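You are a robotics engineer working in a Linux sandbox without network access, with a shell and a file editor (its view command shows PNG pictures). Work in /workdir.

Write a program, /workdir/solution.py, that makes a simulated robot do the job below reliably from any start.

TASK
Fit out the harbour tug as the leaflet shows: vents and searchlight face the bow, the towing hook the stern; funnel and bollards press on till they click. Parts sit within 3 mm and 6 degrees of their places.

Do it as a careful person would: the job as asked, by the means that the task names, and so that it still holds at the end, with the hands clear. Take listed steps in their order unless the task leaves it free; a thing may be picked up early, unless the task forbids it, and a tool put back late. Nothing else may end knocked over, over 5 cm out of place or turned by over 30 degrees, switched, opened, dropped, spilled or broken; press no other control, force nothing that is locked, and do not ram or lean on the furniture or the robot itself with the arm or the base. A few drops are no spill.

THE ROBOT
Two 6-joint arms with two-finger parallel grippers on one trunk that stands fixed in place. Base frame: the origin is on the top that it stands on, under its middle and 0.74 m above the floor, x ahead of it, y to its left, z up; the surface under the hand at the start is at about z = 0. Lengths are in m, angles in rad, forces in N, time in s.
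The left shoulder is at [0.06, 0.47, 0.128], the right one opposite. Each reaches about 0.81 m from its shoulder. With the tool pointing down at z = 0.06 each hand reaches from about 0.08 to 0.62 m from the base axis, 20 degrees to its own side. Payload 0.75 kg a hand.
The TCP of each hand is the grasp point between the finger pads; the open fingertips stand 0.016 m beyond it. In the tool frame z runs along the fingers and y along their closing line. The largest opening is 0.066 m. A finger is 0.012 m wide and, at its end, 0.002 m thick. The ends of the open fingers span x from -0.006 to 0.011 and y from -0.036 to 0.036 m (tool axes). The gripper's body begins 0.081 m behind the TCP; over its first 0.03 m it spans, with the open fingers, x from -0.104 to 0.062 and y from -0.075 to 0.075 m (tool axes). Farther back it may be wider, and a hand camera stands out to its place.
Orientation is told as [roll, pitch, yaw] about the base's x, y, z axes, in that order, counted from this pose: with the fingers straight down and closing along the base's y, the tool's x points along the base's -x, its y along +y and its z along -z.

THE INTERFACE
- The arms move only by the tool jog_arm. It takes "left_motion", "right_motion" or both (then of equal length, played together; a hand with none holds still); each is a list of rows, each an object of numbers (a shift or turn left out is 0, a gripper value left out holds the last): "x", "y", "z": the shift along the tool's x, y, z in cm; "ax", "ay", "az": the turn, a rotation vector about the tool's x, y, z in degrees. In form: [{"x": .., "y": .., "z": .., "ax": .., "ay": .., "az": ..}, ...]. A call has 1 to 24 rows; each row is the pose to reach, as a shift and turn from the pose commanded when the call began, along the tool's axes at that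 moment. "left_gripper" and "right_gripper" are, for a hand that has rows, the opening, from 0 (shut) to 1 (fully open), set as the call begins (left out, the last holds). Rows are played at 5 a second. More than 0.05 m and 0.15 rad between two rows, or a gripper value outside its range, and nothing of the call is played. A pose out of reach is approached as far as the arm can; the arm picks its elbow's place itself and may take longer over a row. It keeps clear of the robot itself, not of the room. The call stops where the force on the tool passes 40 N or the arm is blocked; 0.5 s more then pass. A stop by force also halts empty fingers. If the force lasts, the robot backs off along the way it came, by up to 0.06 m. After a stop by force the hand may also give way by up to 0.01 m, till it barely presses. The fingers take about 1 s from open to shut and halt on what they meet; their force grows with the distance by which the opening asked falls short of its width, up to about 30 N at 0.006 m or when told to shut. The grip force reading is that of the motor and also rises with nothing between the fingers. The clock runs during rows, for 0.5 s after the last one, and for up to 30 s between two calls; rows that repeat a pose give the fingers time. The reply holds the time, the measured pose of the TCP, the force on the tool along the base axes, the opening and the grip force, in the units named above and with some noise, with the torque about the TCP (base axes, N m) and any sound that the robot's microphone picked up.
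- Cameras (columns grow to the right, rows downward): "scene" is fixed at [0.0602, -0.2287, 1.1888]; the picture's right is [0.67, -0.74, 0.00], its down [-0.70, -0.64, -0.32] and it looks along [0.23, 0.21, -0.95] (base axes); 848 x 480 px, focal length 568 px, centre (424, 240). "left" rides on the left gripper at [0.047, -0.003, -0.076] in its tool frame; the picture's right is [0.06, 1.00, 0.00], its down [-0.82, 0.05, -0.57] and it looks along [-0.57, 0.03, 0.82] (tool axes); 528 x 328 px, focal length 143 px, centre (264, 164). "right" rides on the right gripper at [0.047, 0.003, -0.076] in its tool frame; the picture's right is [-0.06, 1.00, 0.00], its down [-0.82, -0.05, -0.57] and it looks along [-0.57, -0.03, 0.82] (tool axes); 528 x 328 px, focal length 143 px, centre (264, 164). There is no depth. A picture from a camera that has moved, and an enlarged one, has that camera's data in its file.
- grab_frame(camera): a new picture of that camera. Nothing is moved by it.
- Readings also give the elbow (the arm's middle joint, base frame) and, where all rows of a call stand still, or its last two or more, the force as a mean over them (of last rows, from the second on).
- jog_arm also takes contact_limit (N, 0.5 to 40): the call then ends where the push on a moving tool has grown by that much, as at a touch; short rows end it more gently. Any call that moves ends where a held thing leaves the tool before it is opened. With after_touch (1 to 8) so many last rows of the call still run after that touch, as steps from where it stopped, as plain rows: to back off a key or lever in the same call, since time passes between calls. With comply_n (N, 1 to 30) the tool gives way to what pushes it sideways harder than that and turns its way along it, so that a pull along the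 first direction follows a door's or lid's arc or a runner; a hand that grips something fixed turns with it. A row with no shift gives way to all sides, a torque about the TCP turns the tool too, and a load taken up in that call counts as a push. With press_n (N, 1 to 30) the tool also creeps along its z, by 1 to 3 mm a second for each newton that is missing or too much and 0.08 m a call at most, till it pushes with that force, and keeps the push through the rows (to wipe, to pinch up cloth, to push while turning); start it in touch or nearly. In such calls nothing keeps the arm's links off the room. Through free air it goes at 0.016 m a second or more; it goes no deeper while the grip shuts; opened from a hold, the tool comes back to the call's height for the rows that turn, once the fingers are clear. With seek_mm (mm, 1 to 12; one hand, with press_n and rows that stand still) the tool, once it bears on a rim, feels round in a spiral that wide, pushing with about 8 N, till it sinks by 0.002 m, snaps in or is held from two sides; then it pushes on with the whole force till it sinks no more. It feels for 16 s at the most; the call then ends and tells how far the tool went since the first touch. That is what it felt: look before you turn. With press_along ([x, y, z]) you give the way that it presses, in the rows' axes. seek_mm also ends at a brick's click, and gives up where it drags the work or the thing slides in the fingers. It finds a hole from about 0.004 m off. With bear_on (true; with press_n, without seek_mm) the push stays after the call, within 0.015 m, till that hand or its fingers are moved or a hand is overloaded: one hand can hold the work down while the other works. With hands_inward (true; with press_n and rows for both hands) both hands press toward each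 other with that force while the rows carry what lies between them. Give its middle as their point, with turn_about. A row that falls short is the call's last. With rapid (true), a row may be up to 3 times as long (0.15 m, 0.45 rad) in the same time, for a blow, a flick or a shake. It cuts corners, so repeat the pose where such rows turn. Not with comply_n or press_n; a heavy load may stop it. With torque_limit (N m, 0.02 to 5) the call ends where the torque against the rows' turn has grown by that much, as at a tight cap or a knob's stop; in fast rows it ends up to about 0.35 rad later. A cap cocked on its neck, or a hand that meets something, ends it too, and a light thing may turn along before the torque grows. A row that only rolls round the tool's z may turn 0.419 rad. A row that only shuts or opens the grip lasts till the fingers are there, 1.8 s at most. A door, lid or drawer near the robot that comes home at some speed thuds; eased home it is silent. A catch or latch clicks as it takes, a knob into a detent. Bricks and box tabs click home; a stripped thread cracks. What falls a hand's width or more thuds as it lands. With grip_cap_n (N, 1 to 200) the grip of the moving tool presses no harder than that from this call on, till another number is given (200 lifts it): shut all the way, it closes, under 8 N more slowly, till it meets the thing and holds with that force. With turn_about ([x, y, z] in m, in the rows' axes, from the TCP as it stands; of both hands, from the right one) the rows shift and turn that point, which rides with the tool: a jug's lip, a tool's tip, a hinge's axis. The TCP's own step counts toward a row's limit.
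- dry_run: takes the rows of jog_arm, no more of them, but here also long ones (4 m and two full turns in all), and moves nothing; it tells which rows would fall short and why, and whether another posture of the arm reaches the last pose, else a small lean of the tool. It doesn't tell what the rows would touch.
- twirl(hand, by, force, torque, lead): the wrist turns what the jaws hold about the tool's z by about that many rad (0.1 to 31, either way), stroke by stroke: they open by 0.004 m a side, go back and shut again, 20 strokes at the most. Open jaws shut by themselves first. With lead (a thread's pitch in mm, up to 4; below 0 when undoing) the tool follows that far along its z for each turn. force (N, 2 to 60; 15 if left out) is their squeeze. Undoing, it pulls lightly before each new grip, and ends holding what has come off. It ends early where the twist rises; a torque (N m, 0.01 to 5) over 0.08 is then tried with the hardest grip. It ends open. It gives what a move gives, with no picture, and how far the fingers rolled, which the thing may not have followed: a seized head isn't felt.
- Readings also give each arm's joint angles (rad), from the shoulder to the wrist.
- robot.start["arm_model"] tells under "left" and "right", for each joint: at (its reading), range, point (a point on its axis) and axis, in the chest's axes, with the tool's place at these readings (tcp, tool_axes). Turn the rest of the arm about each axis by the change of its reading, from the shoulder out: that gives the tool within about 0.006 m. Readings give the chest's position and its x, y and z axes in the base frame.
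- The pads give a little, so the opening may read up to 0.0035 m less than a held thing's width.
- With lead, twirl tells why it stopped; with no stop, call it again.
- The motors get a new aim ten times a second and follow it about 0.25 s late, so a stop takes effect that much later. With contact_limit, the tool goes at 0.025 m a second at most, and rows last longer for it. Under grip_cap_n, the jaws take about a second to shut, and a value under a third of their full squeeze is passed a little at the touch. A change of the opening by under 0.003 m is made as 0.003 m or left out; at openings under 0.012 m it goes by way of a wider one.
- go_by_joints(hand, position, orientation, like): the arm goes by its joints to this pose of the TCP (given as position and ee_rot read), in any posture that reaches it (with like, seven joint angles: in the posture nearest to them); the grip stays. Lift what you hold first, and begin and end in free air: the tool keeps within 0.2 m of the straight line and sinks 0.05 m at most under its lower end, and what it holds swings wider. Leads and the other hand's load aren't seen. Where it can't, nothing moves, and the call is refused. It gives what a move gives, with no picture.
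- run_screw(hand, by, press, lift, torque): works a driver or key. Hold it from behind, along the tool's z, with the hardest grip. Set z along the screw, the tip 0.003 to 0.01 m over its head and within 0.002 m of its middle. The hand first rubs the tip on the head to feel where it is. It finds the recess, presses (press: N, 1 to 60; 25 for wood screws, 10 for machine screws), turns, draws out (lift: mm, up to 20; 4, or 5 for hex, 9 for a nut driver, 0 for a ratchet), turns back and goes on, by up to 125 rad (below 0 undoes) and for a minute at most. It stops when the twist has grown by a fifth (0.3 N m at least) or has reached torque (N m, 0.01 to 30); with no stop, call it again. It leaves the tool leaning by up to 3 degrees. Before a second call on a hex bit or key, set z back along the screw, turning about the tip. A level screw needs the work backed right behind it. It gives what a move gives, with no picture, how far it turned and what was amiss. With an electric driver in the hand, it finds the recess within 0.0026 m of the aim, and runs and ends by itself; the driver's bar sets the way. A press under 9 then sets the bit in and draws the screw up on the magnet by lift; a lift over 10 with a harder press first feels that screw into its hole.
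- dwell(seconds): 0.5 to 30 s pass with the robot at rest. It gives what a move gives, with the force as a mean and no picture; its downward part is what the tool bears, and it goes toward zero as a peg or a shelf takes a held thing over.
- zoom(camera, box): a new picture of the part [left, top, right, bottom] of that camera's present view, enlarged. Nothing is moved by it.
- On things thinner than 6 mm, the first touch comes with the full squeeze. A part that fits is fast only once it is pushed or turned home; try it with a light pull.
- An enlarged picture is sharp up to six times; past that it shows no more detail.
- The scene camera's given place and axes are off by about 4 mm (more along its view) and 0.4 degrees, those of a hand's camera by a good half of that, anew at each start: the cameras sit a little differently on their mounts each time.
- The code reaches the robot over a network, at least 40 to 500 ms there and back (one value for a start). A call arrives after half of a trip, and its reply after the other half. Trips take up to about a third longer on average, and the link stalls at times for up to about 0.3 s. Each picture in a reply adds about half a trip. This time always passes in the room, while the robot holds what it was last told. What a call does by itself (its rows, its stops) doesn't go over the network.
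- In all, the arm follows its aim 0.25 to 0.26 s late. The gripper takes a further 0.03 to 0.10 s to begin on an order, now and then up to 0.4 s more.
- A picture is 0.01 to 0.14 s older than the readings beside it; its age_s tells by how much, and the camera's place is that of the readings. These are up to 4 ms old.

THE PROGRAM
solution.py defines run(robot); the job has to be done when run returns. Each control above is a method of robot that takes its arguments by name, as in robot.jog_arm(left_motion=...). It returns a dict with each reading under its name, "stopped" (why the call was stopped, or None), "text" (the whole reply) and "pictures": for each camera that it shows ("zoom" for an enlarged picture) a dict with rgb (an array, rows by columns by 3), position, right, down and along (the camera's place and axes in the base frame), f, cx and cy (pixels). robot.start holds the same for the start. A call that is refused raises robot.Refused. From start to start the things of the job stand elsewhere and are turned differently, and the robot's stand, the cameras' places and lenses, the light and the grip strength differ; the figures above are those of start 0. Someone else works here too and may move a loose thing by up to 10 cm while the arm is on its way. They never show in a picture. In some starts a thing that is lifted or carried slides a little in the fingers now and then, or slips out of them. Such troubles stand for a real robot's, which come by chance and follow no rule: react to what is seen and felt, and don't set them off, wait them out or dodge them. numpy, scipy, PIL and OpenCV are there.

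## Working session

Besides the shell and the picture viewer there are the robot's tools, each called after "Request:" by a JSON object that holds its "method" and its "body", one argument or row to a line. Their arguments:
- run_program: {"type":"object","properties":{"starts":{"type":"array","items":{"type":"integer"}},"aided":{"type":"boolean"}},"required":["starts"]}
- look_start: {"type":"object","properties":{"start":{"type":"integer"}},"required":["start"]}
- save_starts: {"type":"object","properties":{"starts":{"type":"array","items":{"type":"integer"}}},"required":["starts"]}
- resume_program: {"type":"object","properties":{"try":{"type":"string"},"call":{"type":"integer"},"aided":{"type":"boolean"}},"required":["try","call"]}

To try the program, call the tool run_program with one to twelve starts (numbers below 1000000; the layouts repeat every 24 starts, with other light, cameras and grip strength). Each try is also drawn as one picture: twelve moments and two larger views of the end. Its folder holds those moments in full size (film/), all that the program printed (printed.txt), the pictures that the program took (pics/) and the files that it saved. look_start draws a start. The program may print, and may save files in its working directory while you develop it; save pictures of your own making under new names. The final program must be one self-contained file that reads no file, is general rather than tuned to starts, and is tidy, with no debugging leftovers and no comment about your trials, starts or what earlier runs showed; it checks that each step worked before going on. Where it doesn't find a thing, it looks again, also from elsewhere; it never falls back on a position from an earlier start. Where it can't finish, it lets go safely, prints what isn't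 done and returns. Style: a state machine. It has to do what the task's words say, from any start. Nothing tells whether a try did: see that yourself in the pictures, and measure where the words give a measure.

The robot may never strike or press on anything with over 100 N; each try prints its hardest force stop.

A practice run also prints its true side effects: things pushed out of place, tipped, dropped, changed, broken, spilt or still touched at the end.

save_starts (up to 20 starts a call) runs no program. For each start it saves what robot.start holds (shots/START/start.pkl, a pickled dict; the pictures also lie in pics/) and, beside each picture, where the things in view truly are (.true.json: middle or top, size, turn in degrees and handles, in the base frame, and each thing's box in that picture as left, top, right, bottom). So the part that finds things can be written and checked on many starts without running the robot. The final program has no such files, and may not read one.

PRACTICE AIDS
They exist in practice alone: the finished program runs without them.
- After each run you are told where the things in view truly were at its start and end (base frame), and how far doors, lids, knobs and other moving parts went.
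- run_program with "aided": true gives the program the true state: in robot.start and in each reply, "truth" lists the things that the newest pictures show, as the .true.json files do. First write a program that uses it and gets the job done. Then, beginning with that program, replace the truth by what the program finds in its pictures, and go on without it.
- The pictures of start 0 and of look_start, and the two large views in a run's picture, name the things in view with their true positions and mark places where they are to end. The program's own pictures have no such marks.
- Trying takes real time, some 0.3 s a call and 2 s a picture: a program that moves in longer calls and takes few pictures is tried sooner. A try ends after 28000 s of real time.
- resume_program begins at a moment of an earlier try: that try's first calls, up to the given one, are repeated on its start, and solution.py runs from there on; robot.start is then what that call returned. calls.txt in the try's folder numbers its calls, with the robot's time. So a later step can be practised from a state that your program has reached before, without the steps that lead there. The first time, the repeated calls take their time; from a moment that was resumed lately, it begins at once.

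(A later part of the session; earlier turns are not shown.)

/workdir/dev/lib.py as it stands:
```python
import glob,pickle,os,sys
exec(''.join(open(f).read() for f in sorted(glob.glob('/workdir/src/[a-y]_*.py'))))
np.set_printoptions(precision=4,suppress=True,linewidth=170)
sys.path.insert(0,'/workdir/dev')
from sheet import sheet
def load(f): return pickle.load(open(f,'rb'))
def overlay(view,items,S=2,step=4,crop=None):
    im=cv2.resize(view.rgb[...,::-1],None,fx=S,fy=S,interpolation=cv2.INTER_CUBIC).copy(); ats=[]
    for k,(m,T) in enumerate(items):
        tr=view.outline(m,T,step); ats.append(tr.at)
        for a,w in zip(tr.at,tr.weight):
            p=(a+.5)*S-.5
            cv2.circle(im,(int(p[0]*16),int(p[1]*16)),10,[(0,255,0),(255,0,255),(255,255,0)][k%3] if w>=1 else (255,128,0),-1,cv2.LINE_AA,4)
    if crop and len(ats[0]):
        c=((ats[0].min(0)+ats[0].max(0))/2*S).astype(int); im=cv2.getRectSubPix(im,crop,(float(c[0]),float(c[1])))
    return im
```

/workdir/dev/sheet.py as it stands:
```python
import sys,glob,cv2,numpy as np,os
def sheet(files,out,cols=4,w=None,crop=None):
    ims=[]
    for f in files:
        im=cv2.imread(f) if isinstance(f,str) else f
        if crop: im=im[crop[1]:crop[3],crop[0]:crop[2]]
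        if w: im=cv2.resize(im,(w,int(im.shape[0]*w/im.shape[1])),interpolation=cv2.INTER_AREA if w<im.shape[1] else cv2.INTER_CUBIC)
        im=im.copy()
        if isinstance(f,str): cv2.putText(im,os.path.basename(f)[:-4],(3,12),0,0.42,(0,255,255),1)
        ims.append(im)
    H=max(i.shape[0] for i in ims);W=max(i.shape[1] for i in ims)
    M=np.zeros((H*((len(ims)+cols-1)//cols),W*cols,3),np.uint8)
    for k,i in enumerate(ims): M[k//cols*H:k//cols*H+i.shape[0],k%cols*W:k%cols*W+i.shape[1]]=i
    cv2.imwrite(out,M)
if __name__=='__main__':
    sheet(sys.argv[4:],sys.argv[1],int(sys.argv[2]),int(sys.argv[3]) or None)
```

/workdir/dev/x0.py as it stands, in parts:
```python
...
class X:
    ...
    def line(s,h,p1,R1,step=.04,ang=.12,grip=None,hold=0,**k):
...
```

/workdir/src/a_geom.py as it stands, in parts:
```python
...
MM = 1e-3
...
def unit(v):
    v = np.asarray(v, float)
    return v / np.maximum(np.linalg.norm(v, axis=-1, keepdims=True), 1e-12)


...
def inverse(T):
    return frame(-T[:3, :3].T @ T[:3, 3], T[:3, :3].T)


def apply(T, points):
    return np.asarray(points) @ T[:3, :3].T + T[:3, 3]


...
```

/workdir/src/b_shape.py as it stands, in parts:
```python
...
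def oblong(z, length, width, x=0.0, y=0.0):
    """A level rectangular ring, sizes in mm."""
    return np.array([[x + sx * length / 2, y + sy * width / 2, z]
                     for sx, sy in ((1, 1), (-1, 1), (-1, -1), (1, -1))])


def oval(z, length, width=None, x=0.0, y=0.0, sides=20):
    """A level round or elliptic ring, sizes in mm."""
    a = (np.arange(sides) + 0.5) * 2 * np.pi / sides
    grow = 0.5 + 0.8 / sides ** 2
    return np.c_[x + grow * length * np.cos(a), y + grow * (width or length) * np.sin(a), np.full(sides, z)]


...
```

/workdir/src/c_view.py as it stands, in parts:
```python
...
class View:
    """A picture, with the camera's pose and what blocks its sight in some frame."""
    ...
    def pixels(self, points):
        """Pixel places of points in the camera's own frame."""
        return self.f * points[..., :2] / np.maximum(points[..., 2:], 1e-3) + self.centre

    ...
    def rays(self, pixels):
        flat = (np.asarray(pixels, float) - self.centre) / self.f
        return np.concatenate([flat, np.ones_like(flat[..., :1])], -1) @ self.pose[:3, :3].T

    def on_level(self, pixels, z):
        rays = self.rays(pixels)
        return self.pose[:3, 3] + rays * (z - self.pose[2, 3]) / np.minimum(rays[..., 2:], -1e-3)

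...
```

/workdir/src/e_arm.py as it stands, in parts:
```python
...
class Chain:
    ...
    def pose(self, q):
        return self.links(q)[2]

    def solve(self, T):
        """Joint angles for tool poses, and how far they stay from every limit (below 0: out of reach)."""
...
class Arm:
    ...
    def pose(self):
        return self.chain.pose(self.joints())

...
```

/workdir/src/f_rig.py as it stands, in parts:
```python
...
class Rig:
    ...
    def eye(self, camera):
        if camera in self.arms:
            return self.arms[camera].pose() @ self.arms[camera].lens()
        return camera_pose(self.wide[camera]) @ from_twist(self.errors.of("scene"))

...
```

```bash
cd /workdir; cat dev/partsp.py dev/bundle.py dev/h4.py dev/h3.py dev/f0.py; ls runs runs/011_start5/d
```

```text
from lib import *
from bundle import bundle, show
def along_x(z,x=0): return frame([x*MM,0,z*MM],rot_y(np.pi/2))
def along_y(z): return frame([0,0,z*MM],rot_x(-np.pi/2))
def stud(l,w,z,h,c,x=0,y=0,col='brass',ins=1.2): return Solid([oblong(z,l,w,x,y),oblong(z+h-c,l,w,x,y),oblong(z+h,l-2*ins,w-2*ins,x,y)],col,crease=.3)
def ring_on_side(s,y,x,z,d): 
    r=oval(0,d,sides=12); return drawn_lines(np.c_[r[:,0]+x,0*r[:,0]+s*y,r[:,1]+z],[0,s,0],crease=.7)
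PP={}
def reg(name,p,fixed=()):
    def f(b): PP[name]=(b,p,[k for k in p if k not in fixed]); return b
    return f
@reg('ballast weight',dict(l=34,w=26,h=22,r=1.),['l'])
def _(p): return Model([block(p['l'],p['w'],0,p['h'],'lead',p['r'])])
@reg('battery pack',dict(l=35,w=18.4,h=25.6,r=2.2,s=5.5),['l'])
def _(p): return Model([block(p['l'],p['w'],0,p['h'],'blue',p['r']),block(p['s'],p['w']+.6,.5,p['h']+.4,'white',.8)])
@reg('radio receiver',dict(l=28,w=22,h=20.5,r=1.5,a=17,b=6),['l'])
def _(p): return Model([block(p['l'],p['w'],0,p['h'],'green',p['r']),block(p['a'],p['b'],p['h']-1,p['h']+.4,'black')])
@reg('drive motor',dict(l=35,w=22,h=4,d=21,cl=29,z=17.5,b=7,sl=26,sw=15),['l'])
def _(p): return Model([block(p['l'],p['w'],0,p['h'],'black',.6),block(p['sl'],p['sw'],p['h'],10,'black',crease=0),turned([(-p['cl']/2,p['d']-2),(1-p['cl']/2,p['d']),(p['cl']/2-1,p['d']),(p['cl']/2,p['d']-2)],'steel',place=along_x(p['z']),crease=.3),turned([(-p['b']/2,p['d']+.3),(p['b']/2,p['d']+.3)],'red',place=along_x(p['z']))])
@reg('engine casing',dict(l=92,w=58,h=37,r=1.5,fx=20,fd=13,fh=9,vx=-26,vy=17,vs=5.7,vh=7,pz=25,pd=7,px=22),['l'])
def _(p): return Model([block(p['l'],p['w'],0,p['h'],'orange',p['r']),turned([(p['h'],p['fd']),(p['h']+p['fh']-1.5,p['fd']),(p['h']+p['fh'],p['fd']-2)],'brass',p['fx'],crease=.3)]+[stud(p['vs'],p['vs'],p['h'],p['vh'],2,p['vx'],s*p['vy']) for s in(1,-1)],[ring_on_side(s,p['w']/2,k*p['px'],p['pz'],p['pd']) for s in (1,-1) for k in (-1.5,-.5,.5,1.5)])
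@reg('deckhouse',dict(l=92,w=58,h=44,r=1.5,sx=15,sl=22,sw=28,sh=6,rx=-27,rd=18,ri=9,rh=3,pz=30,pd=7,px=29),['l'])
def _(p): return Model([block(p['l'],p['w'],0,p['h'],'white',p['r']),stud(p['sl'],p['sw'],p['h'],p['sh'],2,p['sx'],col='wood'),turned([(p['h'],p['rd']),(p['h']+p['rh'],p['rd'])],'red',p['rx'])],[ring_on_side(s,p['w']/2,k*p['px'],p['pz'],p['pd']) for s in (1,-1) for k in (-1,0,1)]+[drawn_lines(oval(p['h']+p['rh'],p['ri'],x=p['rx']),UP)])
@reg('wheelhouse',dict(l=44,w=46,h=33,r=1.2,sl=25,sw=30,sh=6,z0=16,z1=27,a=38,b=39),['w'])
def _(p):
    L=[]
    for s in(1,-1):
        L.append(drawn_lines([[u*p['a']/2,s*p['w']/2,z] for u,z in((1,p['z0']),(1,p['z1']),(-1,p['z1']),(-1,p['z0']))],[0,s,0],crease=.5))
        L.append(drawn_lines([[s*p['l']/2,u*p['b']/2,z] for u,z in((1,p['z0']),(1,p['z1']),(-1,p['z1']),(-1,p['z0']))],[s,0,0],crease=.5))
    return Model([block(p['l'],p['w'],0,p['h'],'brown',p['r']),stud(p['sl'],p['sw'],p['h'],p['sh'],2,col='wood')],L)
@reg('wheelhouse roof',dict(l=50,w=54,h=12,r=2,s=5.7,sh=7),['w'])
def _(p): return Model([block(p['l'],p['w'],0,p['h'],'pale',p['r']),stud(p['s'],p['s'],p['h'],p['sh'],2)])
@reg('tug searchlight',dict(b=13,h=12,d=15,l=14.5,z=19.5,e=12),['d'])
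def _(p): return Model([block(p['b'],p['b'],0,p['h'],'brass',.6),turned([(-p['l']/2,p['d']-2),(1-p['l']/2,p['d']),(p['l']/2-1,p['d']),(p['l']/2,p['d']-2)],'brass',place=along_x(p['z']),crease=.3),turned([(p['l']/2-1,p['e']),(p['l']/2+.5,p['e'])],'white',place=along_x(p['z']))])
@reg('mast',dict(b=18,h=18,d0=7.5,d1=5.5,yz=104,yl=44,yd=3.5,bd=7,top=131),['yl'])
def _(p): return Model([block(p['b'],p['b'],0,p['h'],'white',1),turned([(p['h'],p['d0']),(p['top']-p['bd']*.8,p['d1'])],'wood',sides=12,crease=0),turned([(-p['yl']/2,p['yd']),(p['yl']/2,p['yd'])],'wood',place=along_y(p['yz']),sides=12,crease=0),turned([(p['top']-p['bd']/2+p['bd']/2*np.sin(a),p['bd']*np.cos(a)) for a in (-1.3,-.65,0,.65,1.3)],'brass',sides=12,crease=0)])
@reg('anchor winch',dict(l=22,w=32,h=12,r=1.2,z=19.8,fd=18.5,fo=14,fi=11,dd=12),['w'])
def _(p): return Model([block(p['l'],p['w'],0,p['h'],'pine',p['r']),turned([(-p['fi'],p['dd']),(p['fi'],p['dd'])],'cream',place=along_y(p['z']))]+[turned([(s*p['fi'],p['fd']),(s*p['fo'],p['fd'])],'pine',place=along_y(p['z']),crease=.3) for s in(1,-1)])
@reg('towing post',dict(b=14,h=28,r=1,z=20,d=4.4,a=7,x2=-14.5,z2=26.5),['b'])
def _(p):
    tilt=np.arctan2(p['x2']+7+p['a']-1,p['z2']-p['z']); L=np.hypot(p['x2']+7+p['a']-1,p['z2']-p['z'])
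    return Model([block(p['b'],p['b'],0,p['h'],'red',p['r']),turned([(-7-p['a'],p['d']),(-7,p['d'])],'red',place=along_x(p['z']),sides=10,crease=0),turned([(0,p['d']),(L,p['d'])],'red',place=frame([(-6-p['a'])*MM,0,p['z']*MM],rot_y(tilt)),sides=10,crease=0)])
@reg('lifeboat',dict(bl=34,bw=15,bh=12,l0=40,w0=16,l=56,w=25,z=22.5,z2=24.,top=26,l1=52,w1=22.5,z1=17),['l'])
def _(p): return Model([block(p['bl'],p['bw'],0,p['bh'],'brown',.8),Solid([oval(p['bh'],p['l0'],p['w0'],sides=28),oval(p['z1'],p['l1'],p['w1'],sides=28),oval(p['z'],p['l'],p['w'],sides=28)],'rust',crease=0),Solid([oval(p['z'],p['l'],p['w'],sides=28),oval(p['z2'],p['l'],p['w'],sides=28),oval(p['top'],p['l']*.7,p['w']*.6,sides=28)],'cream',crease=0)])
@reg('funnel',dict(d=32,a=35,b=45,h=62,hd=14),['d'])
def _(p): return Model([turned([(0,p['d']),(p['a'],p['d'])],'yellow',sides=28),turned([(p['a'],p['d']),(p['b'],p['d'])],'red',sides=28),turned([(p['b'],p['d']),(p['h'],p['d'])],'black',sides=28)],[drawn_lines(oval(0,p['hd']),-UP,crease=.5)])
@reg('cowl vent',dict(b=13,h=12,n=9,z=33.5,d0=11,d1=17,d2=15,x0=-6,x1=8,t=10,di=14),['b'])
def _(p):
    pl=frame([0,0,p['z']*MM],rot_y(np.pi/2-p['t']*DEG))
    return Model([block(p['b'],p['b'],0,p['h'],'white',1),turned([(p['h'],p['n']),(p['z'],p['n'])],'white',sides=14,crease=0),turned([(p['x0'],p['d0']),((p['x0']+p['x1'])/2,p['d2']),(p['x1'],p['d1'])],'white',place=pl,crease=0),turned([(p['x1']-.5,p['di']),(p['x1']+.1,p['di'])],'maroon',place=pl)])
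@reg('deck bollard',dict(d=15,f=3,s=11.5,c0=16,c1=18.5,c2=20.5,h=22,ct=10,cd=15,hd=7),['d'])
def _(p): return Model([turned([(0,p['d']),(p['f'],p['d'])],'black',sides=16,crease=.3),turned([(p['f'],p['s']),(p['c0'],p['s'])],'black',sides=16,crease=0),turned([(p['c0'],p['s']),(p['c1'],p['cd']),(p['c2'],p['cd']),(p['h'],p['ct'])],'black',sides=16,crease=0)],[drawn_lines(oval(0,p['hd']),-UP,crease=.5)])
def true_pose(o,m,flip=0):
    R=rot_z(o['yaw']*DEG+flip*np.pi)
    if o['tilt']>45: R=R@rot_y(np.pi/2)
    return frame(np.array(o['centre'])-R@m.centre,R)
def find(m,v,Ts,rng=25,cov=spread([10,10,6],[2,2,4])):
    best=None
    g=np.arange(-rng,rng+.1,1.5)*MM; D=np.stack(np.meshgrid(g,g,[0]),-1).reshape(-1,3); M=np.tile(np.eye(4),(len(D),1,1)); M[:,:3,3]=D@v.pose[:3,:3]
    for T in Ts:
        tr=v.outline(m,T,5)
        if len(tr.at)<5: continue
        sc=v.edge_scores(tr,M,7); k=sc.argmax(); T1=shifted(T,D[k]); A=adjoint(frame((0,0,0),T[:3,:3].T)); 
        f=refine(m,[v],T1,A@cov@A.T,(10,6,4,3),3); f.prior=T1; f.cv=A@cov@A.T
        if best is None or f.support>best.support: best=f
    return best
from lib import *
def bundle(build,p,free,obs,iters=5,reach=4,psig=None,step=3,verbose=True):
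    """obs: list of dict(views, T, cov, prior). Fits params and poses. A view may carry .arg for build."""
    p=dict(p); p0=dict(p); free=list(free); n=len(free)
    for it in range(iters):
        cache={}
        def models(v):
            a=getattr(v,'arg',None)
            if a not in cache:
                b=(lambda q:build(q)) if a is None else (lambda q:build(q,a))
                cache[a]=(b(p),[b({**p,k:p[k]+.05}) for k in free])
            return cache[a]
        Hs=np.diag([1/(psig or {}).get(k,3.)**2 for k in free]); g=Hs@np.array([p0[k]-p[k] for k in free]); sup=[]; res=[]
        for o in obs:
            if not hasattr(o['views'][0],'arg'):
                f=refine(models(o['views'][0])[0],o['views'],o['T'],o['cov'],(reach,3),step,prior=o.get('prior')); o['T']=f.pose; o['sup']=f.support; sup.append(f.support)
                if f.support<o.get('min',0.45): continue
            Js=[];Ks=[];ds=[];ws=[]
            for v in o['views']:
                m,ms=models(v); tr=v.outline(m,o['T'],step)
                if len(tr.at)<4: continue
                eye=inverse(tr.local)[:3,3]; off,st=v.crossings(tr,reach); wd=max(reach/3,.9)
                lk=st*np.exp(-.5*(off/wd)**2); tot=lk.sum(1); ds.append((lk*off).sum(1)/np.maximum(tot,1e-9)); ws.append(tr.weight*tot/(tot+.2))
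                Js.append(v.jacobian(tr)); Ks.append(np.array([((v.pixels(apply(tr.local,mm.edge_points(eye,tr.index,tr.share)[0]))-tr.at)*tr.normal).sum(1)/.05 for mm in ms]).T)
            if not Js: continue
            J,K,d,w=map(np.concatenate,(Js,Ks,ds,ws)); w=w*.25; res.append(np.sqrt((w*d*d).sum()/max(w.sum(),1e-9)))
            S=np.linalg.inv(o['cov']); away=to_twist(inverse(o.get('prior',o['T']))@o['T'])
            A=(J.T*w)@J+S; B=(J.T*w)@K; X=np.linalg.solve(A,np.c_[B,(J.T*w)@d-S@away])
            Hs+=(K.T*w)@K-B.T@X[:,:n]; g+=(K.T*w)@d-B.T@X[:,n]; o['X']=X
        dp=np.linalg.solve(Hs,g)
        for k,x in zip(free,dp): p[k]+=x
        for o in obs:
            if 'X' in o: X=o.pop('X'); o['T']=o['T']@from_twist(X[:,n]-X[:,:n]@dp)
        if verbose and (verbose>1 or it==iters-1): print(it,'sup',np.round([np.min(sup or [0]),np.mean(sup or [0])],3),'rms',np.round(np.mean(res),3),'step',np.abs(dp).max().round(2))
    return p,dict(zip(free,np.sqrt(np.diag(np.linalg.inv(Hs)))))
def show(p): print({k:round(float(v),2) for k,v in p.items()})
from h3 import *
from bundle import bundle, show
from h3 import _p
ST=-220*np.cos(np.pi*np.arange(23)/22)
x_,b_,z_=rail(_p)
Q=dict(xc=8.4,w=3.4,hx0=4.18,hx1=96.5,hy=29.2,px0=-156.5,py0=36.8,px1=129.5,py1=39.9,pd=5.9,ph=8.,pc=2.,pt=3.5,
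 lx=-166.4,ll=21.9,lw=5.9,tx=-110.6,ts=5.9,mx=117.6,wx=162.4,wl=7.9,ww=17.9,sh=8.,sc=2.,si=1.2,fd=16.,fh=4.,fw=2.5,fc=1.2)
for k in range(1,22): Q[f'b{k}']=np.interp(ST[k]+8.4,x_,b_)
ZK=[0,12,13,14,15,16,17,18,19,22]
for k in ZK: Q[f'z{k}']=np.interp(ST[k]+8.4,x_,z_)
for i,(x,l,w) in enumerate(((-71,36,23),(-29.5,35,27),(29.5,36,20),(72,29,23))): Q.update({f'fx{i}':x,f'fl{i}':l,f'fb{i}':w})
def hull2(p,frames_=True):
    D=78.; x=ST+p['xc']; b=np.array([0]+[p[f'b{k}'] for k in range(1,22)]+[0]); z=np.interp(ST,ST[ZK],[p[f'z{k}'] for k in ZK])
    O=np.r_[np.c_[x,b,z+D],np.c_[x,-b,z+D][-2:0:-1]]
    t=unit(np.roll(O,-1,0)-O); n=unit(np.c_[-t[:,1],t[:,0],0*t[:,0]]); nv=unit(np.roll(O,-1,0)-np.roll(O,1,0)); nv=unit(np.c_[-nv[:,1],nv[:,0],0*nv[:,0]])
    I=O-p['w']*nv
    lines=[drawn_lines(I,UP,tone=(0,0,1)),drawn_lines(O,UP,other=n,crease=0,tone=(-.33,-.33,-.33))]
    lines+=[drawn_lines(oblong(D,p['hx1']-p['hx0'],2*p['hy'],s*(p['hx0']+p['hx1'])/2),UP,tone=(-1,0,.6)) for s in (1,-1)]
    S=[turned([(D,p['pd']),(D+p['ph']-p['pc'],p['pd']),(D+p['ph'],p['pt'])],'brass',p[f'px{k}'],s*p[f'py{k}'],sides=12,crease=.3) for k in (0,1) for s in (1,-1)]
    def stud(x,l,w,h): return Solid([oblong(D,l,w,x),oblong(D+h-p['sc'],l,w,x),oblong(D+h,l-2*p['si'],w-2*p['si'],x)],'brass',crease=.3)
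    S+=[stud(p['lx'],p['ll'],p['lw'],p['sh']),stud(p['tx'],p['ts'],p['ts'],p['sh']),stud(p['mx'],p['ts'],p['ts'],p['sh']),stud(p['wx'],p['wl'],p['ww'],p['sh'])]
    for s in S: s.edges[np.abs(s.edges[:,2]-s.edges[:,5])<1e-6,13]=.5
    return Model(S,lines)
if __name__=='__main__':
    obs=[]; m=hull2(Q)
    for f in sorted(glob.glob('runs/010_start[156]/d/[lr]*[0-9].pkl'))[::2]:
        v=dview(f); vs=[v]
        if os.path.exists(f[:-4]+'z.pkl'): vs.append(dview(f[:-4]+'z.pkl').put(v.pose))
        obs.append(dict(views=vs,T=v.d['fit'],cov=spread(5,2),f=f))
    free=[k for k in Q if k[0]!='f']
    p,sd=bundle(hull2,Q,free,obs,3,5,step=5); p,sd=bundle(hull2,p,free,obs,3,3,step=5); show(p)
    pickle.dump((p,[(o['f'],o['T']) for o in obs]),open('dev/h4.pkl','wb'))
    m=hull2(p); sheet([overlay(o['views'][1],[(m,o['T'])],1,3) for o in obs[::2] if len(o['views'])>1][:16],'t1.png',4,480)
from lib import *
exec(open('dev/tmp_things.py').read())
def dview(f):
    d=load(f); v=View(d,d['est'],[(s,d['tool']) for s in finger_solids(d['read'][d['cam']+'_grip_width'])] if d['tool'] is not None else []); v.d=d; return v
if __name__=='__main__':
    P=[]
    nI=2*len(XS)-2; base=sum(len(s.edges) for s in HULL.solids)
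    for f in sorted(glob.glob('runs/010_start[156]/d/[lr]*[0-9].pkl')):
        v=dview(f); T=refine(HULL,[v],v.d['fit'],spread(3,1),(3,3)).pose; tr=v.outline(HULL,T,1.5); off,st=v.crossings(tr,4)
        k=(tr.index>=base)&(tr.index<base+nI)&(st[:,0]>.8); v.put(inverse(T)@v.pose)
        r=v.rays(tr.at[k]+off[k,:1]*tr.normal[k]); steep=unit(r)[:,2]<-.8
        P.append(v.on_level(tr.at[k]+off[k,:1]*tr.normal[k],tr.points[k,2:3])[steep])
    P=np.concatenate(P)*1000; P[:,1]=abs(P[:,1]); print(len(P))
    im=np.full((900,1900,3),255,np.uint8)
    a=np.arctan2(P[:,1]*2,P[:,0]-8); o=np.argsort(a); P=P[o]
    B=np.array([np.median(c,0) for c in np.array_split(P,260)]); s=np.r_[0,np.cumsum(np.linalg.norm(np.diff(B[:,:2],axis=0),axis=1))]
    d=B[2:]-B[:-2]; ang=np.degrees(np.arctan2(d[:,1],-d[:,0]))
    for x,t in zip(B[1:-1,0],ang): cv2.circle(im,(int((x+215)*4.2),int(330-t*6)),3,(0,0,0),-1)
    for x in range(-200,240,20): cv2.line(im,(int((x+215)*4.2),0),(int((x+215)*4.2),900),(200,200,200)); cv2.putText(im,str(x),(int((x+215)*4.2),20),0,.5,(0,0,255))
    cv2.imwrite('t1.png',im); np.save('dev/rail.npy',P)
from hullp import *
from bundle import show
F0=dict(zt=16.,xa=-2.5,xb=7.5,e0=0.,t0=1.5,xc=-14.,xd=19.,e1=1.,t1=14.,t2=14.,t3=1.5)
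def fing(p,w):
    S=[]
    for s in (1,-1):
        y=w*500
        r0=[[p['xb'],s*(y+p['e0']),p['zt']],[p['xb'],s*(y+p['e0']+p['t0']),p['zt']],[p['xa'],s*(y+p['e0']+p['t0']),p['zt']],[p['xa'],s*(y+p['e0']),p['zt']]]
        r1=[[p['xd'],s*(y+p['e1']),-20],[p['xd'],s*(y+p['e1']+p['t1']),-20],[p['xc'],s*(y+p['e1']+p['t1']),-20],[p['xc'],s*(y+p['e1']),-20]]
        S.append(Solid([r0,r1],'black',crease=.3))
    m=Model(S); m.edges[(m.edges[:,2]<0)&(m.edges[:,5]<0),13:15]=0
    return m
def fv(d,h,r):
    Tt=frame(r[h+'_position'],Rotation.from_euler('xyz',r[h+'_ee_rot']).as_matrix()@np.diag([-1.,1,-1]))
    v=View(d,inverse(Tt)@camera_pose(d)); v.arg=r[h+'_grip_width']; return v
if __name__=='__main__':
    vs=[]
    for g in (1,.6,.25,0):
        d=load(f'runs/007_start0/d/ownz{g}.pkl'); vs.append(fv(d,'left',d['read']))
    print(vs[0].pose)
    obs=[dict(views=vs,T=np.eye(4),prior=np.eye(4),cov=spread(2.3,.25))]
    p=F0; free=[k for k in F0 if k not in('zt','t2','t3')]
    for reach in (30,20,10,5,3): p,sd=bundle(fing,p,free,obs,3,reach)
    show(p); show(sd); print(to_twist(obs[0]['T'])*1000)
    sheet([overlay(v,[(fing(p,v.arg),obs[0]['T'])],1) for v in vs],'t1.png',2)
    for i in range(12):
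        s=load(f'shots/{i}/start.pkl')
        for h in ('left','right'):
            v=fv(s['pictures'][h],h,s); f=refine(fing(p,v.arg),[v],np.eye(4),spread(3,.25),(10,6,3,3),2); print(h[0],round(f.support,2),(to_twist(f.pose)[:3]*1000).round(1),end=' | ')
            obs.append(f.pose[:3,3]*1000)
        print()
    print(np.mean(obs[1:],0),np.std(obs[1:],0))
runs:
002_start0
003_start0
004_start7
005_start11
006_start7
007_start0
008_start1
008_start3
009_start1
010_start1
010_start5
010_start6
010_start8
011_start5

runs/011_start5/d:
arm0.pkl
arm0z.pkl
bow0.pkl
bow0z.pkl
leaf0.pkl
leaf0z.pkl
leaf1.pkl
leaf1z.pkl
leaf2.pkl
leaf2z.pkl
pole0.pkl
pole0z.pkl
pole1.pkl
pole1z.pkl
scene.pkl
side0.pkl
side0z.pkl
side1.pkl
side1z.pkl
stern0.pkl
stern0z.pkl
stern1.pkl
stern1z.pkl
```

```bash
cd /workdir; cat > dev/v1.py <<'E'
from lib import *
exec(open('dev/tmp_things.py').read())
ims=[]
for n in ['stern0z','stern1z','side0z','side1z','bow0z','leaf0','leaf1','leaf2','pole0','pole1','arm0','scene']:
    d=load(f'runs/011_start5/d/{n}.pkl'); im=d['rgb'][...,::-1].copy(); cv2.putText(im,n,(3,14),0,.5,(0,255,255),1); ims.append(im); print(n,im.shape)
sheet(ims,'t1.png',3,640)
E
python3 dev/v1.py
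```

```text
stern0z (328, 528, 3)
stern1z (328, 528, 3)
side0z (328, 528, 3)
side1z (328, 528, 3)
bow0z (328, 528, 3)
leaf0 (328, 528, 3)
leaf1 (328, 528, 3)
leaf2 (328, 528, 3)
pole0 (328, 528, 3)
pole1 (328, 528, 3)
arm0 (328, 528, 3)
scene (480, 848, 3)
```

View /workdir/t1.png

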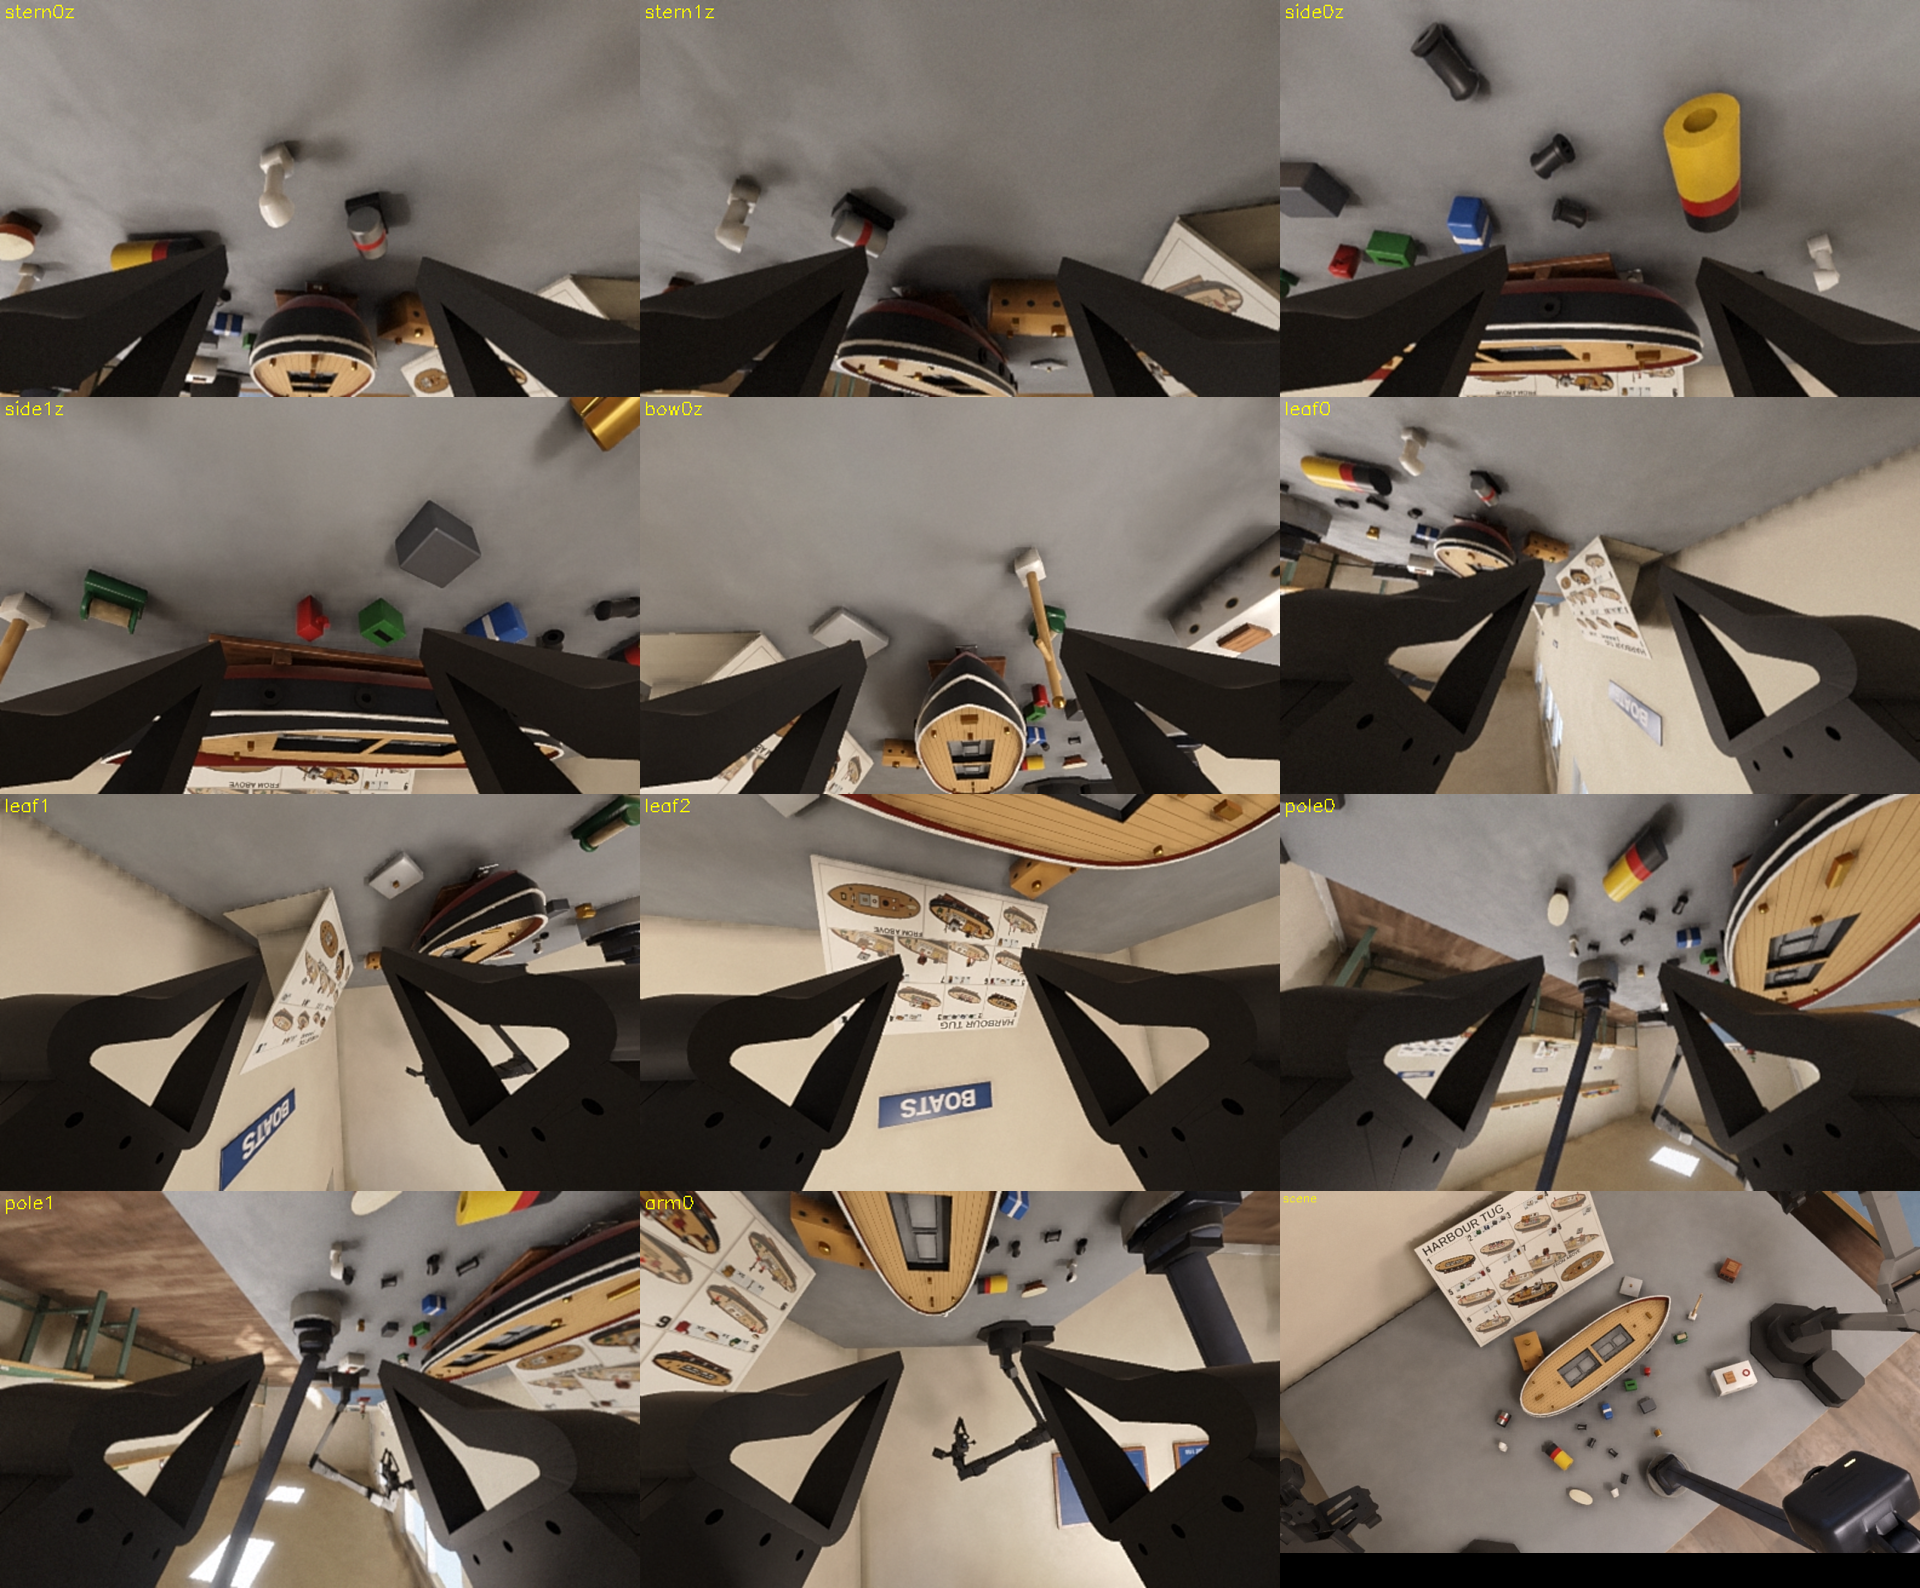

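```bash
cd /workdir; cat > dev/v2.py <<'E'
from lib import *
exec(open('dev/tmp_things.py').read())
def V(n,run='011_start5'):
    d=load(f'runs/{run}/d/{n}.pkl'); v=View(d,d['est']); v.d=d; return v
def draw(v,lines,T=np.eye(4),S=3,crop=None,flip=True):
    im=cv2.resize(v.rgb[...,::-1],None,fx=S,fy=S,interpolation=cv2.INTER_CUBIC).copy()
    im=(255*(im/255.)**.6).astype(np.uint8)
    for k,L in enumerate(lines):
        L=np.array(L,float)*MM; L=np.concatenate([np.linspace(a,b,8) for a,b in zip(L,L[1:])]); loc=apply(inverse(v.pose)@T,L); ok=loc[:,2]>.02
        p=((v.pixels(loc)+.5)*S-.5)
        for a,b,o1,o2 in zip(p,p[1:],ok,ok[1:]):
            if o1 and o2 and np.abs([a,b]).max()<2e4: cv2.line(im,tuple((a*16).astype(int)),tuple((b*16).astype(int)),[(0,255,0),(255,0,255),(255,255,0),(0,255,255)][k%4],1,cv2.LINE_AA,4)
    if crop: im=im[crop[1]*S:crop[3]*S,crop[0]*S:crop[2]*S]
    return im[::-1,::-1].copy() if flip else im
cl=lambda r:np.r_[r,r[:1]]
HB=np.array([0,12.84,24.88,36,45.79,54,60.41,64.97,67.89,69.41,69.9,69.9,69.69,68.09,64.74,59.3,51.99,43.14,33.12,23.07,13.26,5.18,0]); HX=8-220*np.cos(np.pi*np.arange(23)/22)
def ring(z,sx=1,sy=1,x0=8): return cl(np.r_[np.c_[(HX-8)*sx+x0,HB*sy,0*HX+z],np.c_[(HX-8)*sx+x0,-HB*sy,0*HX+z][-2:0:-1]])
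if __name__=='__main__':
    L=[ring(78),ring(45,.93,.95),ring(25,.8,.7),cl(oblong(0,240,110))]
    ims=[draw(V(n),L,V(n).d['hull'],3,c) for n,c in (('stern0z',(160,200,370,328)),('bow0z',(160,200,370,328)),('side0z',(160,200,370,328)),('side1z',(160,180,370,308)),('stern1z',(140,200,350,328)))]
    ims+=[draw(V(n),L,V(n).d['hull'],6,c) for n,c in (('leaf1',(330,45,435,109)),)]
    sheet(ims,'t1.png',2,945)
E
python3 dev/v2.py
```

```text
(no output)
```

View /workdir/t1.png

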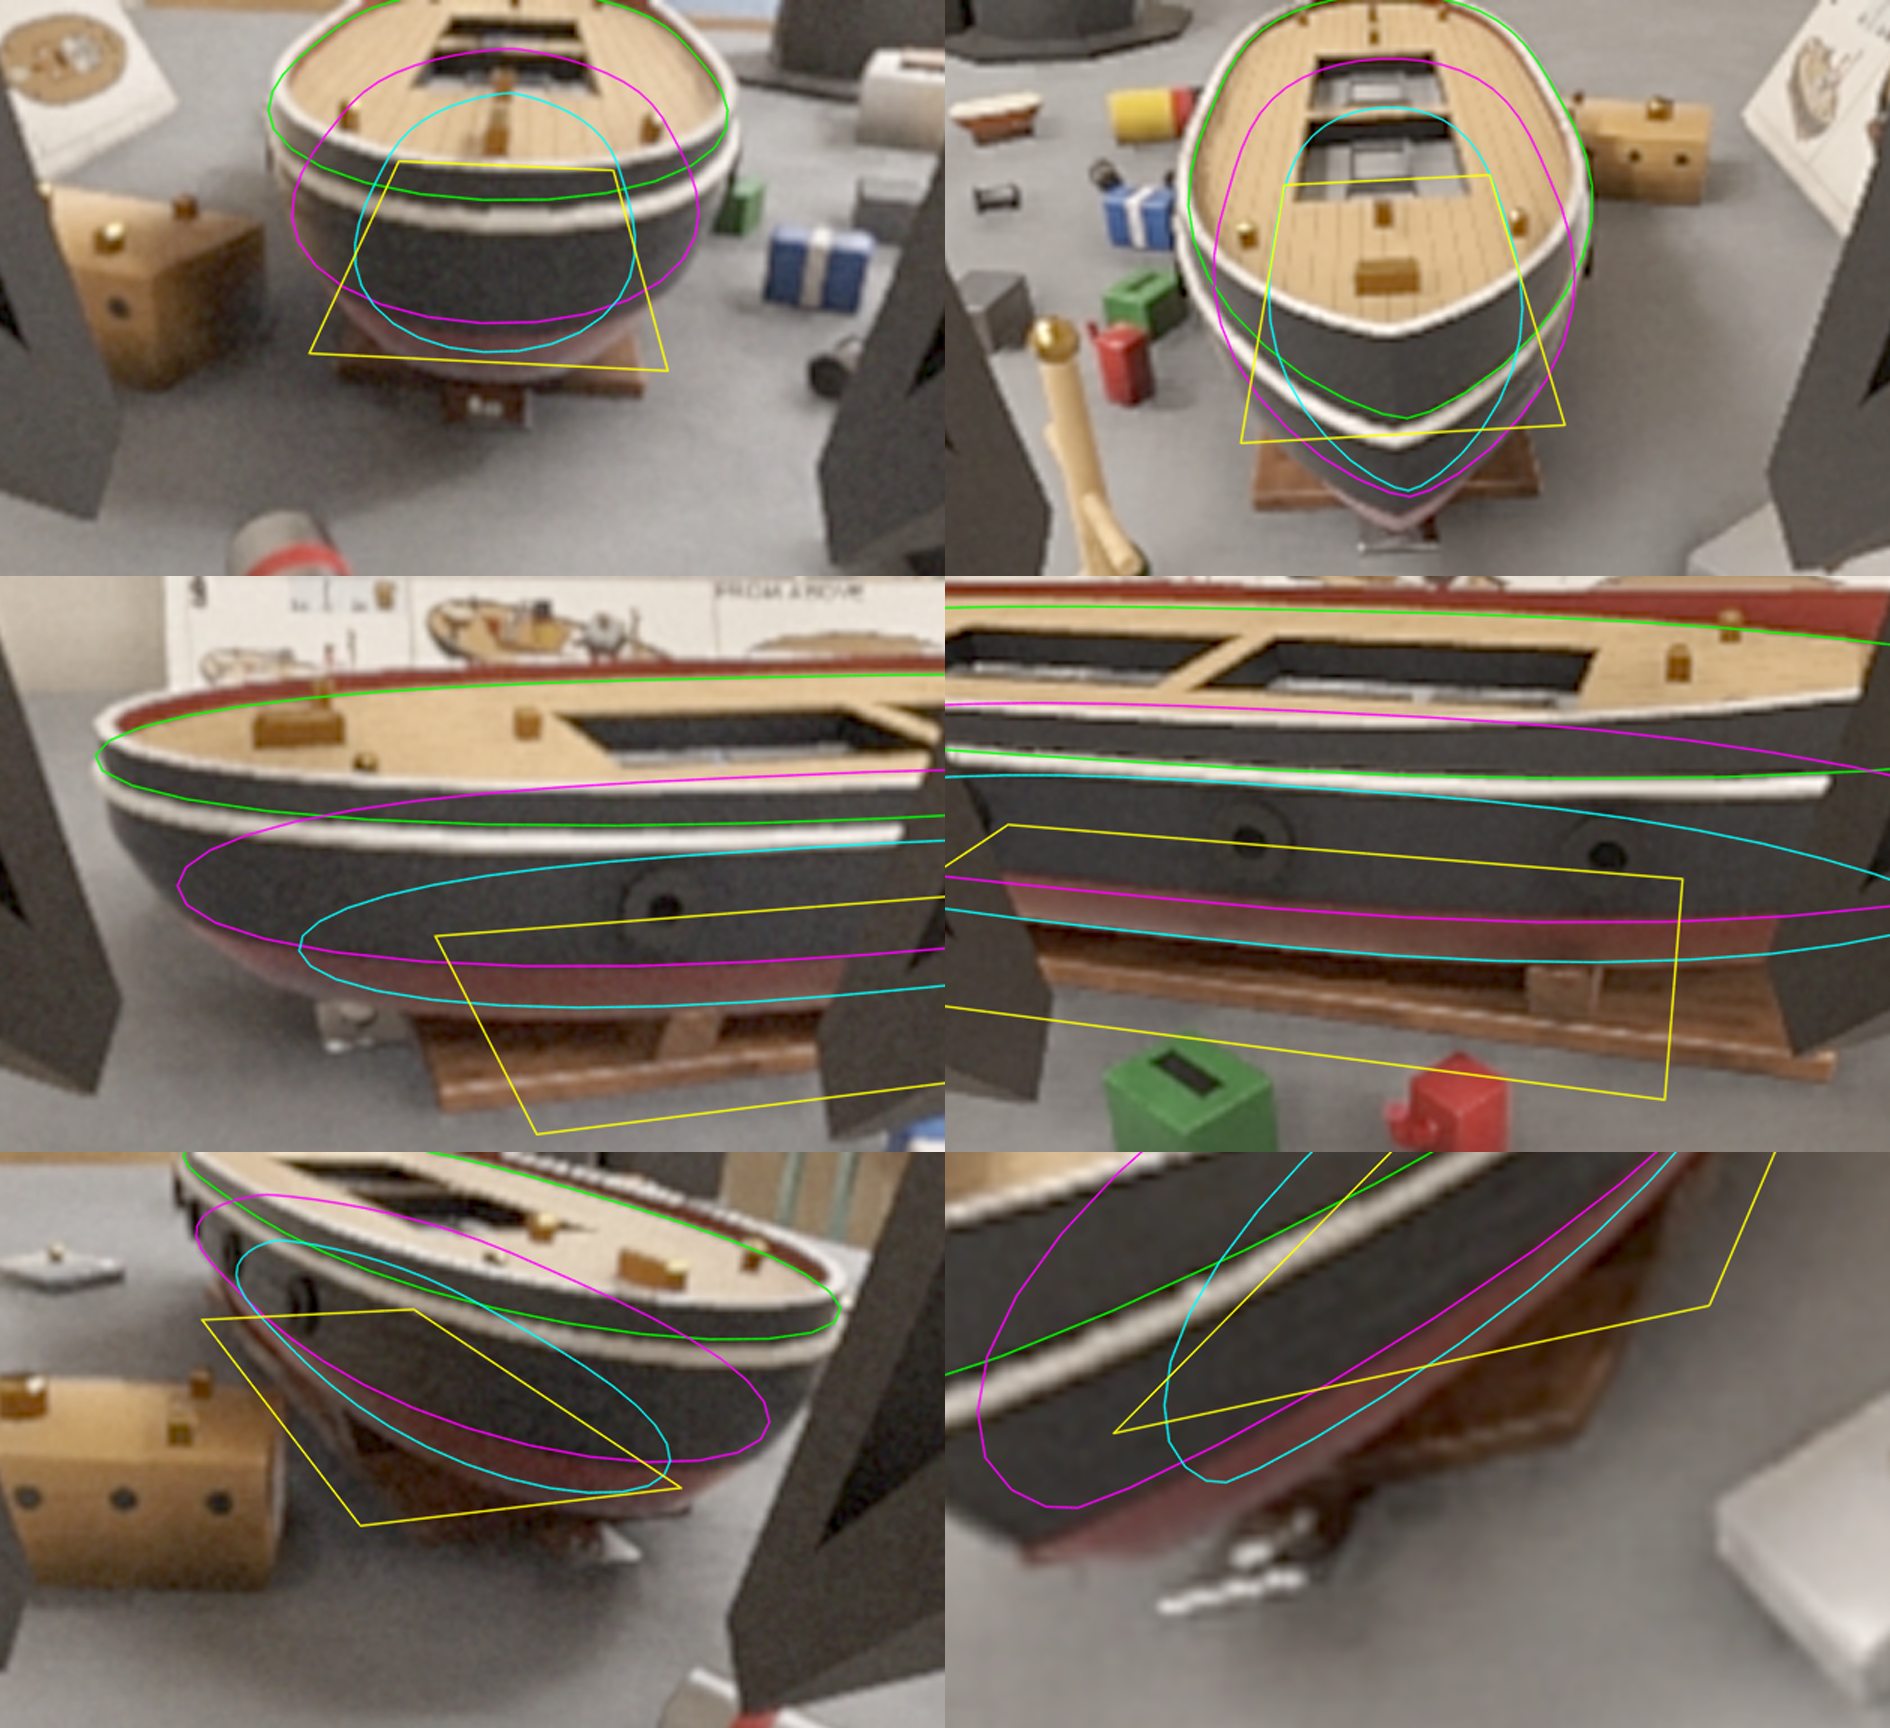

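```bash
cd /workdir; cat > dev/v3.py <<'E'
from v2 import *
def tri(obs):
    A=np.zeros((3,3));b=np.zeros(3)
    for n,p in obs:
        v=V(n); r=unit(v.rays(p)); M=np.eye(3)-np.outer(r,r); A+=M; b+=M@v.pose[:3,3]
    return np.linalg.solve(A,b)*1000
s=528/640; q=848/640
def P(x,y,c,r): return np.array([x-640*c,y-397*r])*s
def Sx(x,y): return np.array([x-1280,y-1191])*q
print('bottom right',tri([('leaf2',P(811,855,1,2)),('scene',Sx(1613,1264)),('leaf1',P(332,887,0,2))]))
print('bottom left',tri([('leaf2',P(1047,905,1,2)),('scene',Sx(1481,1346)),('leaf0',P(1603,535,2,1))]))
print('top left',tri([('leaf2',P(1018,1028,1,2)),('scene',Sx(1413,1244)),('leaf0',P(1651,657,2,1))]))
print('top right',tri([('leaf2',P(835,1033,1,2)),('leaf1',P(239,1075,0,2))]))
print('foot back right',V('leaf1').on_level(P(222,913,0,2),0)*1000,'foot back left',V('leaf0').on_level(P(1663,555,2,1),0)*1000)
print('pole low',tri([('pole0',P(1597,1010,2,2)),('pole1',P(312,1357,0,3)),('scene',Sx(1680,1479))]))
print('pole hi',tri([('pole1',P(235,1580,0,3)),('scene',Sx(1785,1515))]))
print(V('scene').d['hull'][:3,3])
oval_=lambda z,d,x=0,y=0:cl(oval(z,d,d,x,y,24))
L=[oval_(0,110),oval_(30,100),oval_(70,60),[[0,0,60],[-100,0,700]]]+[oval_(z,d,60,s*470) for s in(1,-1) for z,d in ((0,210),(10,210),(75,130),(130,100))]+[cl(oblong(z,130,120,-40,s*470)) for z in (0,60) for s in (1,-1)]
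sheet([draw(V(n),L,S=2,flip=n!='scene') for n in ('pole0z','pole1z','arm0','scene')],'t1.png',2,960)
E
python3 dev/v3.py
```

```text
bottom right [ 518.9679 -258.6788    1.6623]
bottom left [549.0637 160.9568   1.1188]
top left [694.8779 149.354  267.3817]
top right [ 665.1131 -267.1639  257.1723]
foot back right [ 707.1247 -270.7646    0.    ] foot back left [742.3395 138.588    0.    ]
pole low [ -9.1066  -8.775  100.0341]
pole hi [-122.4104  -12.9469  494.0425]
[ 0.321  -0.0434 -0.    ]
```

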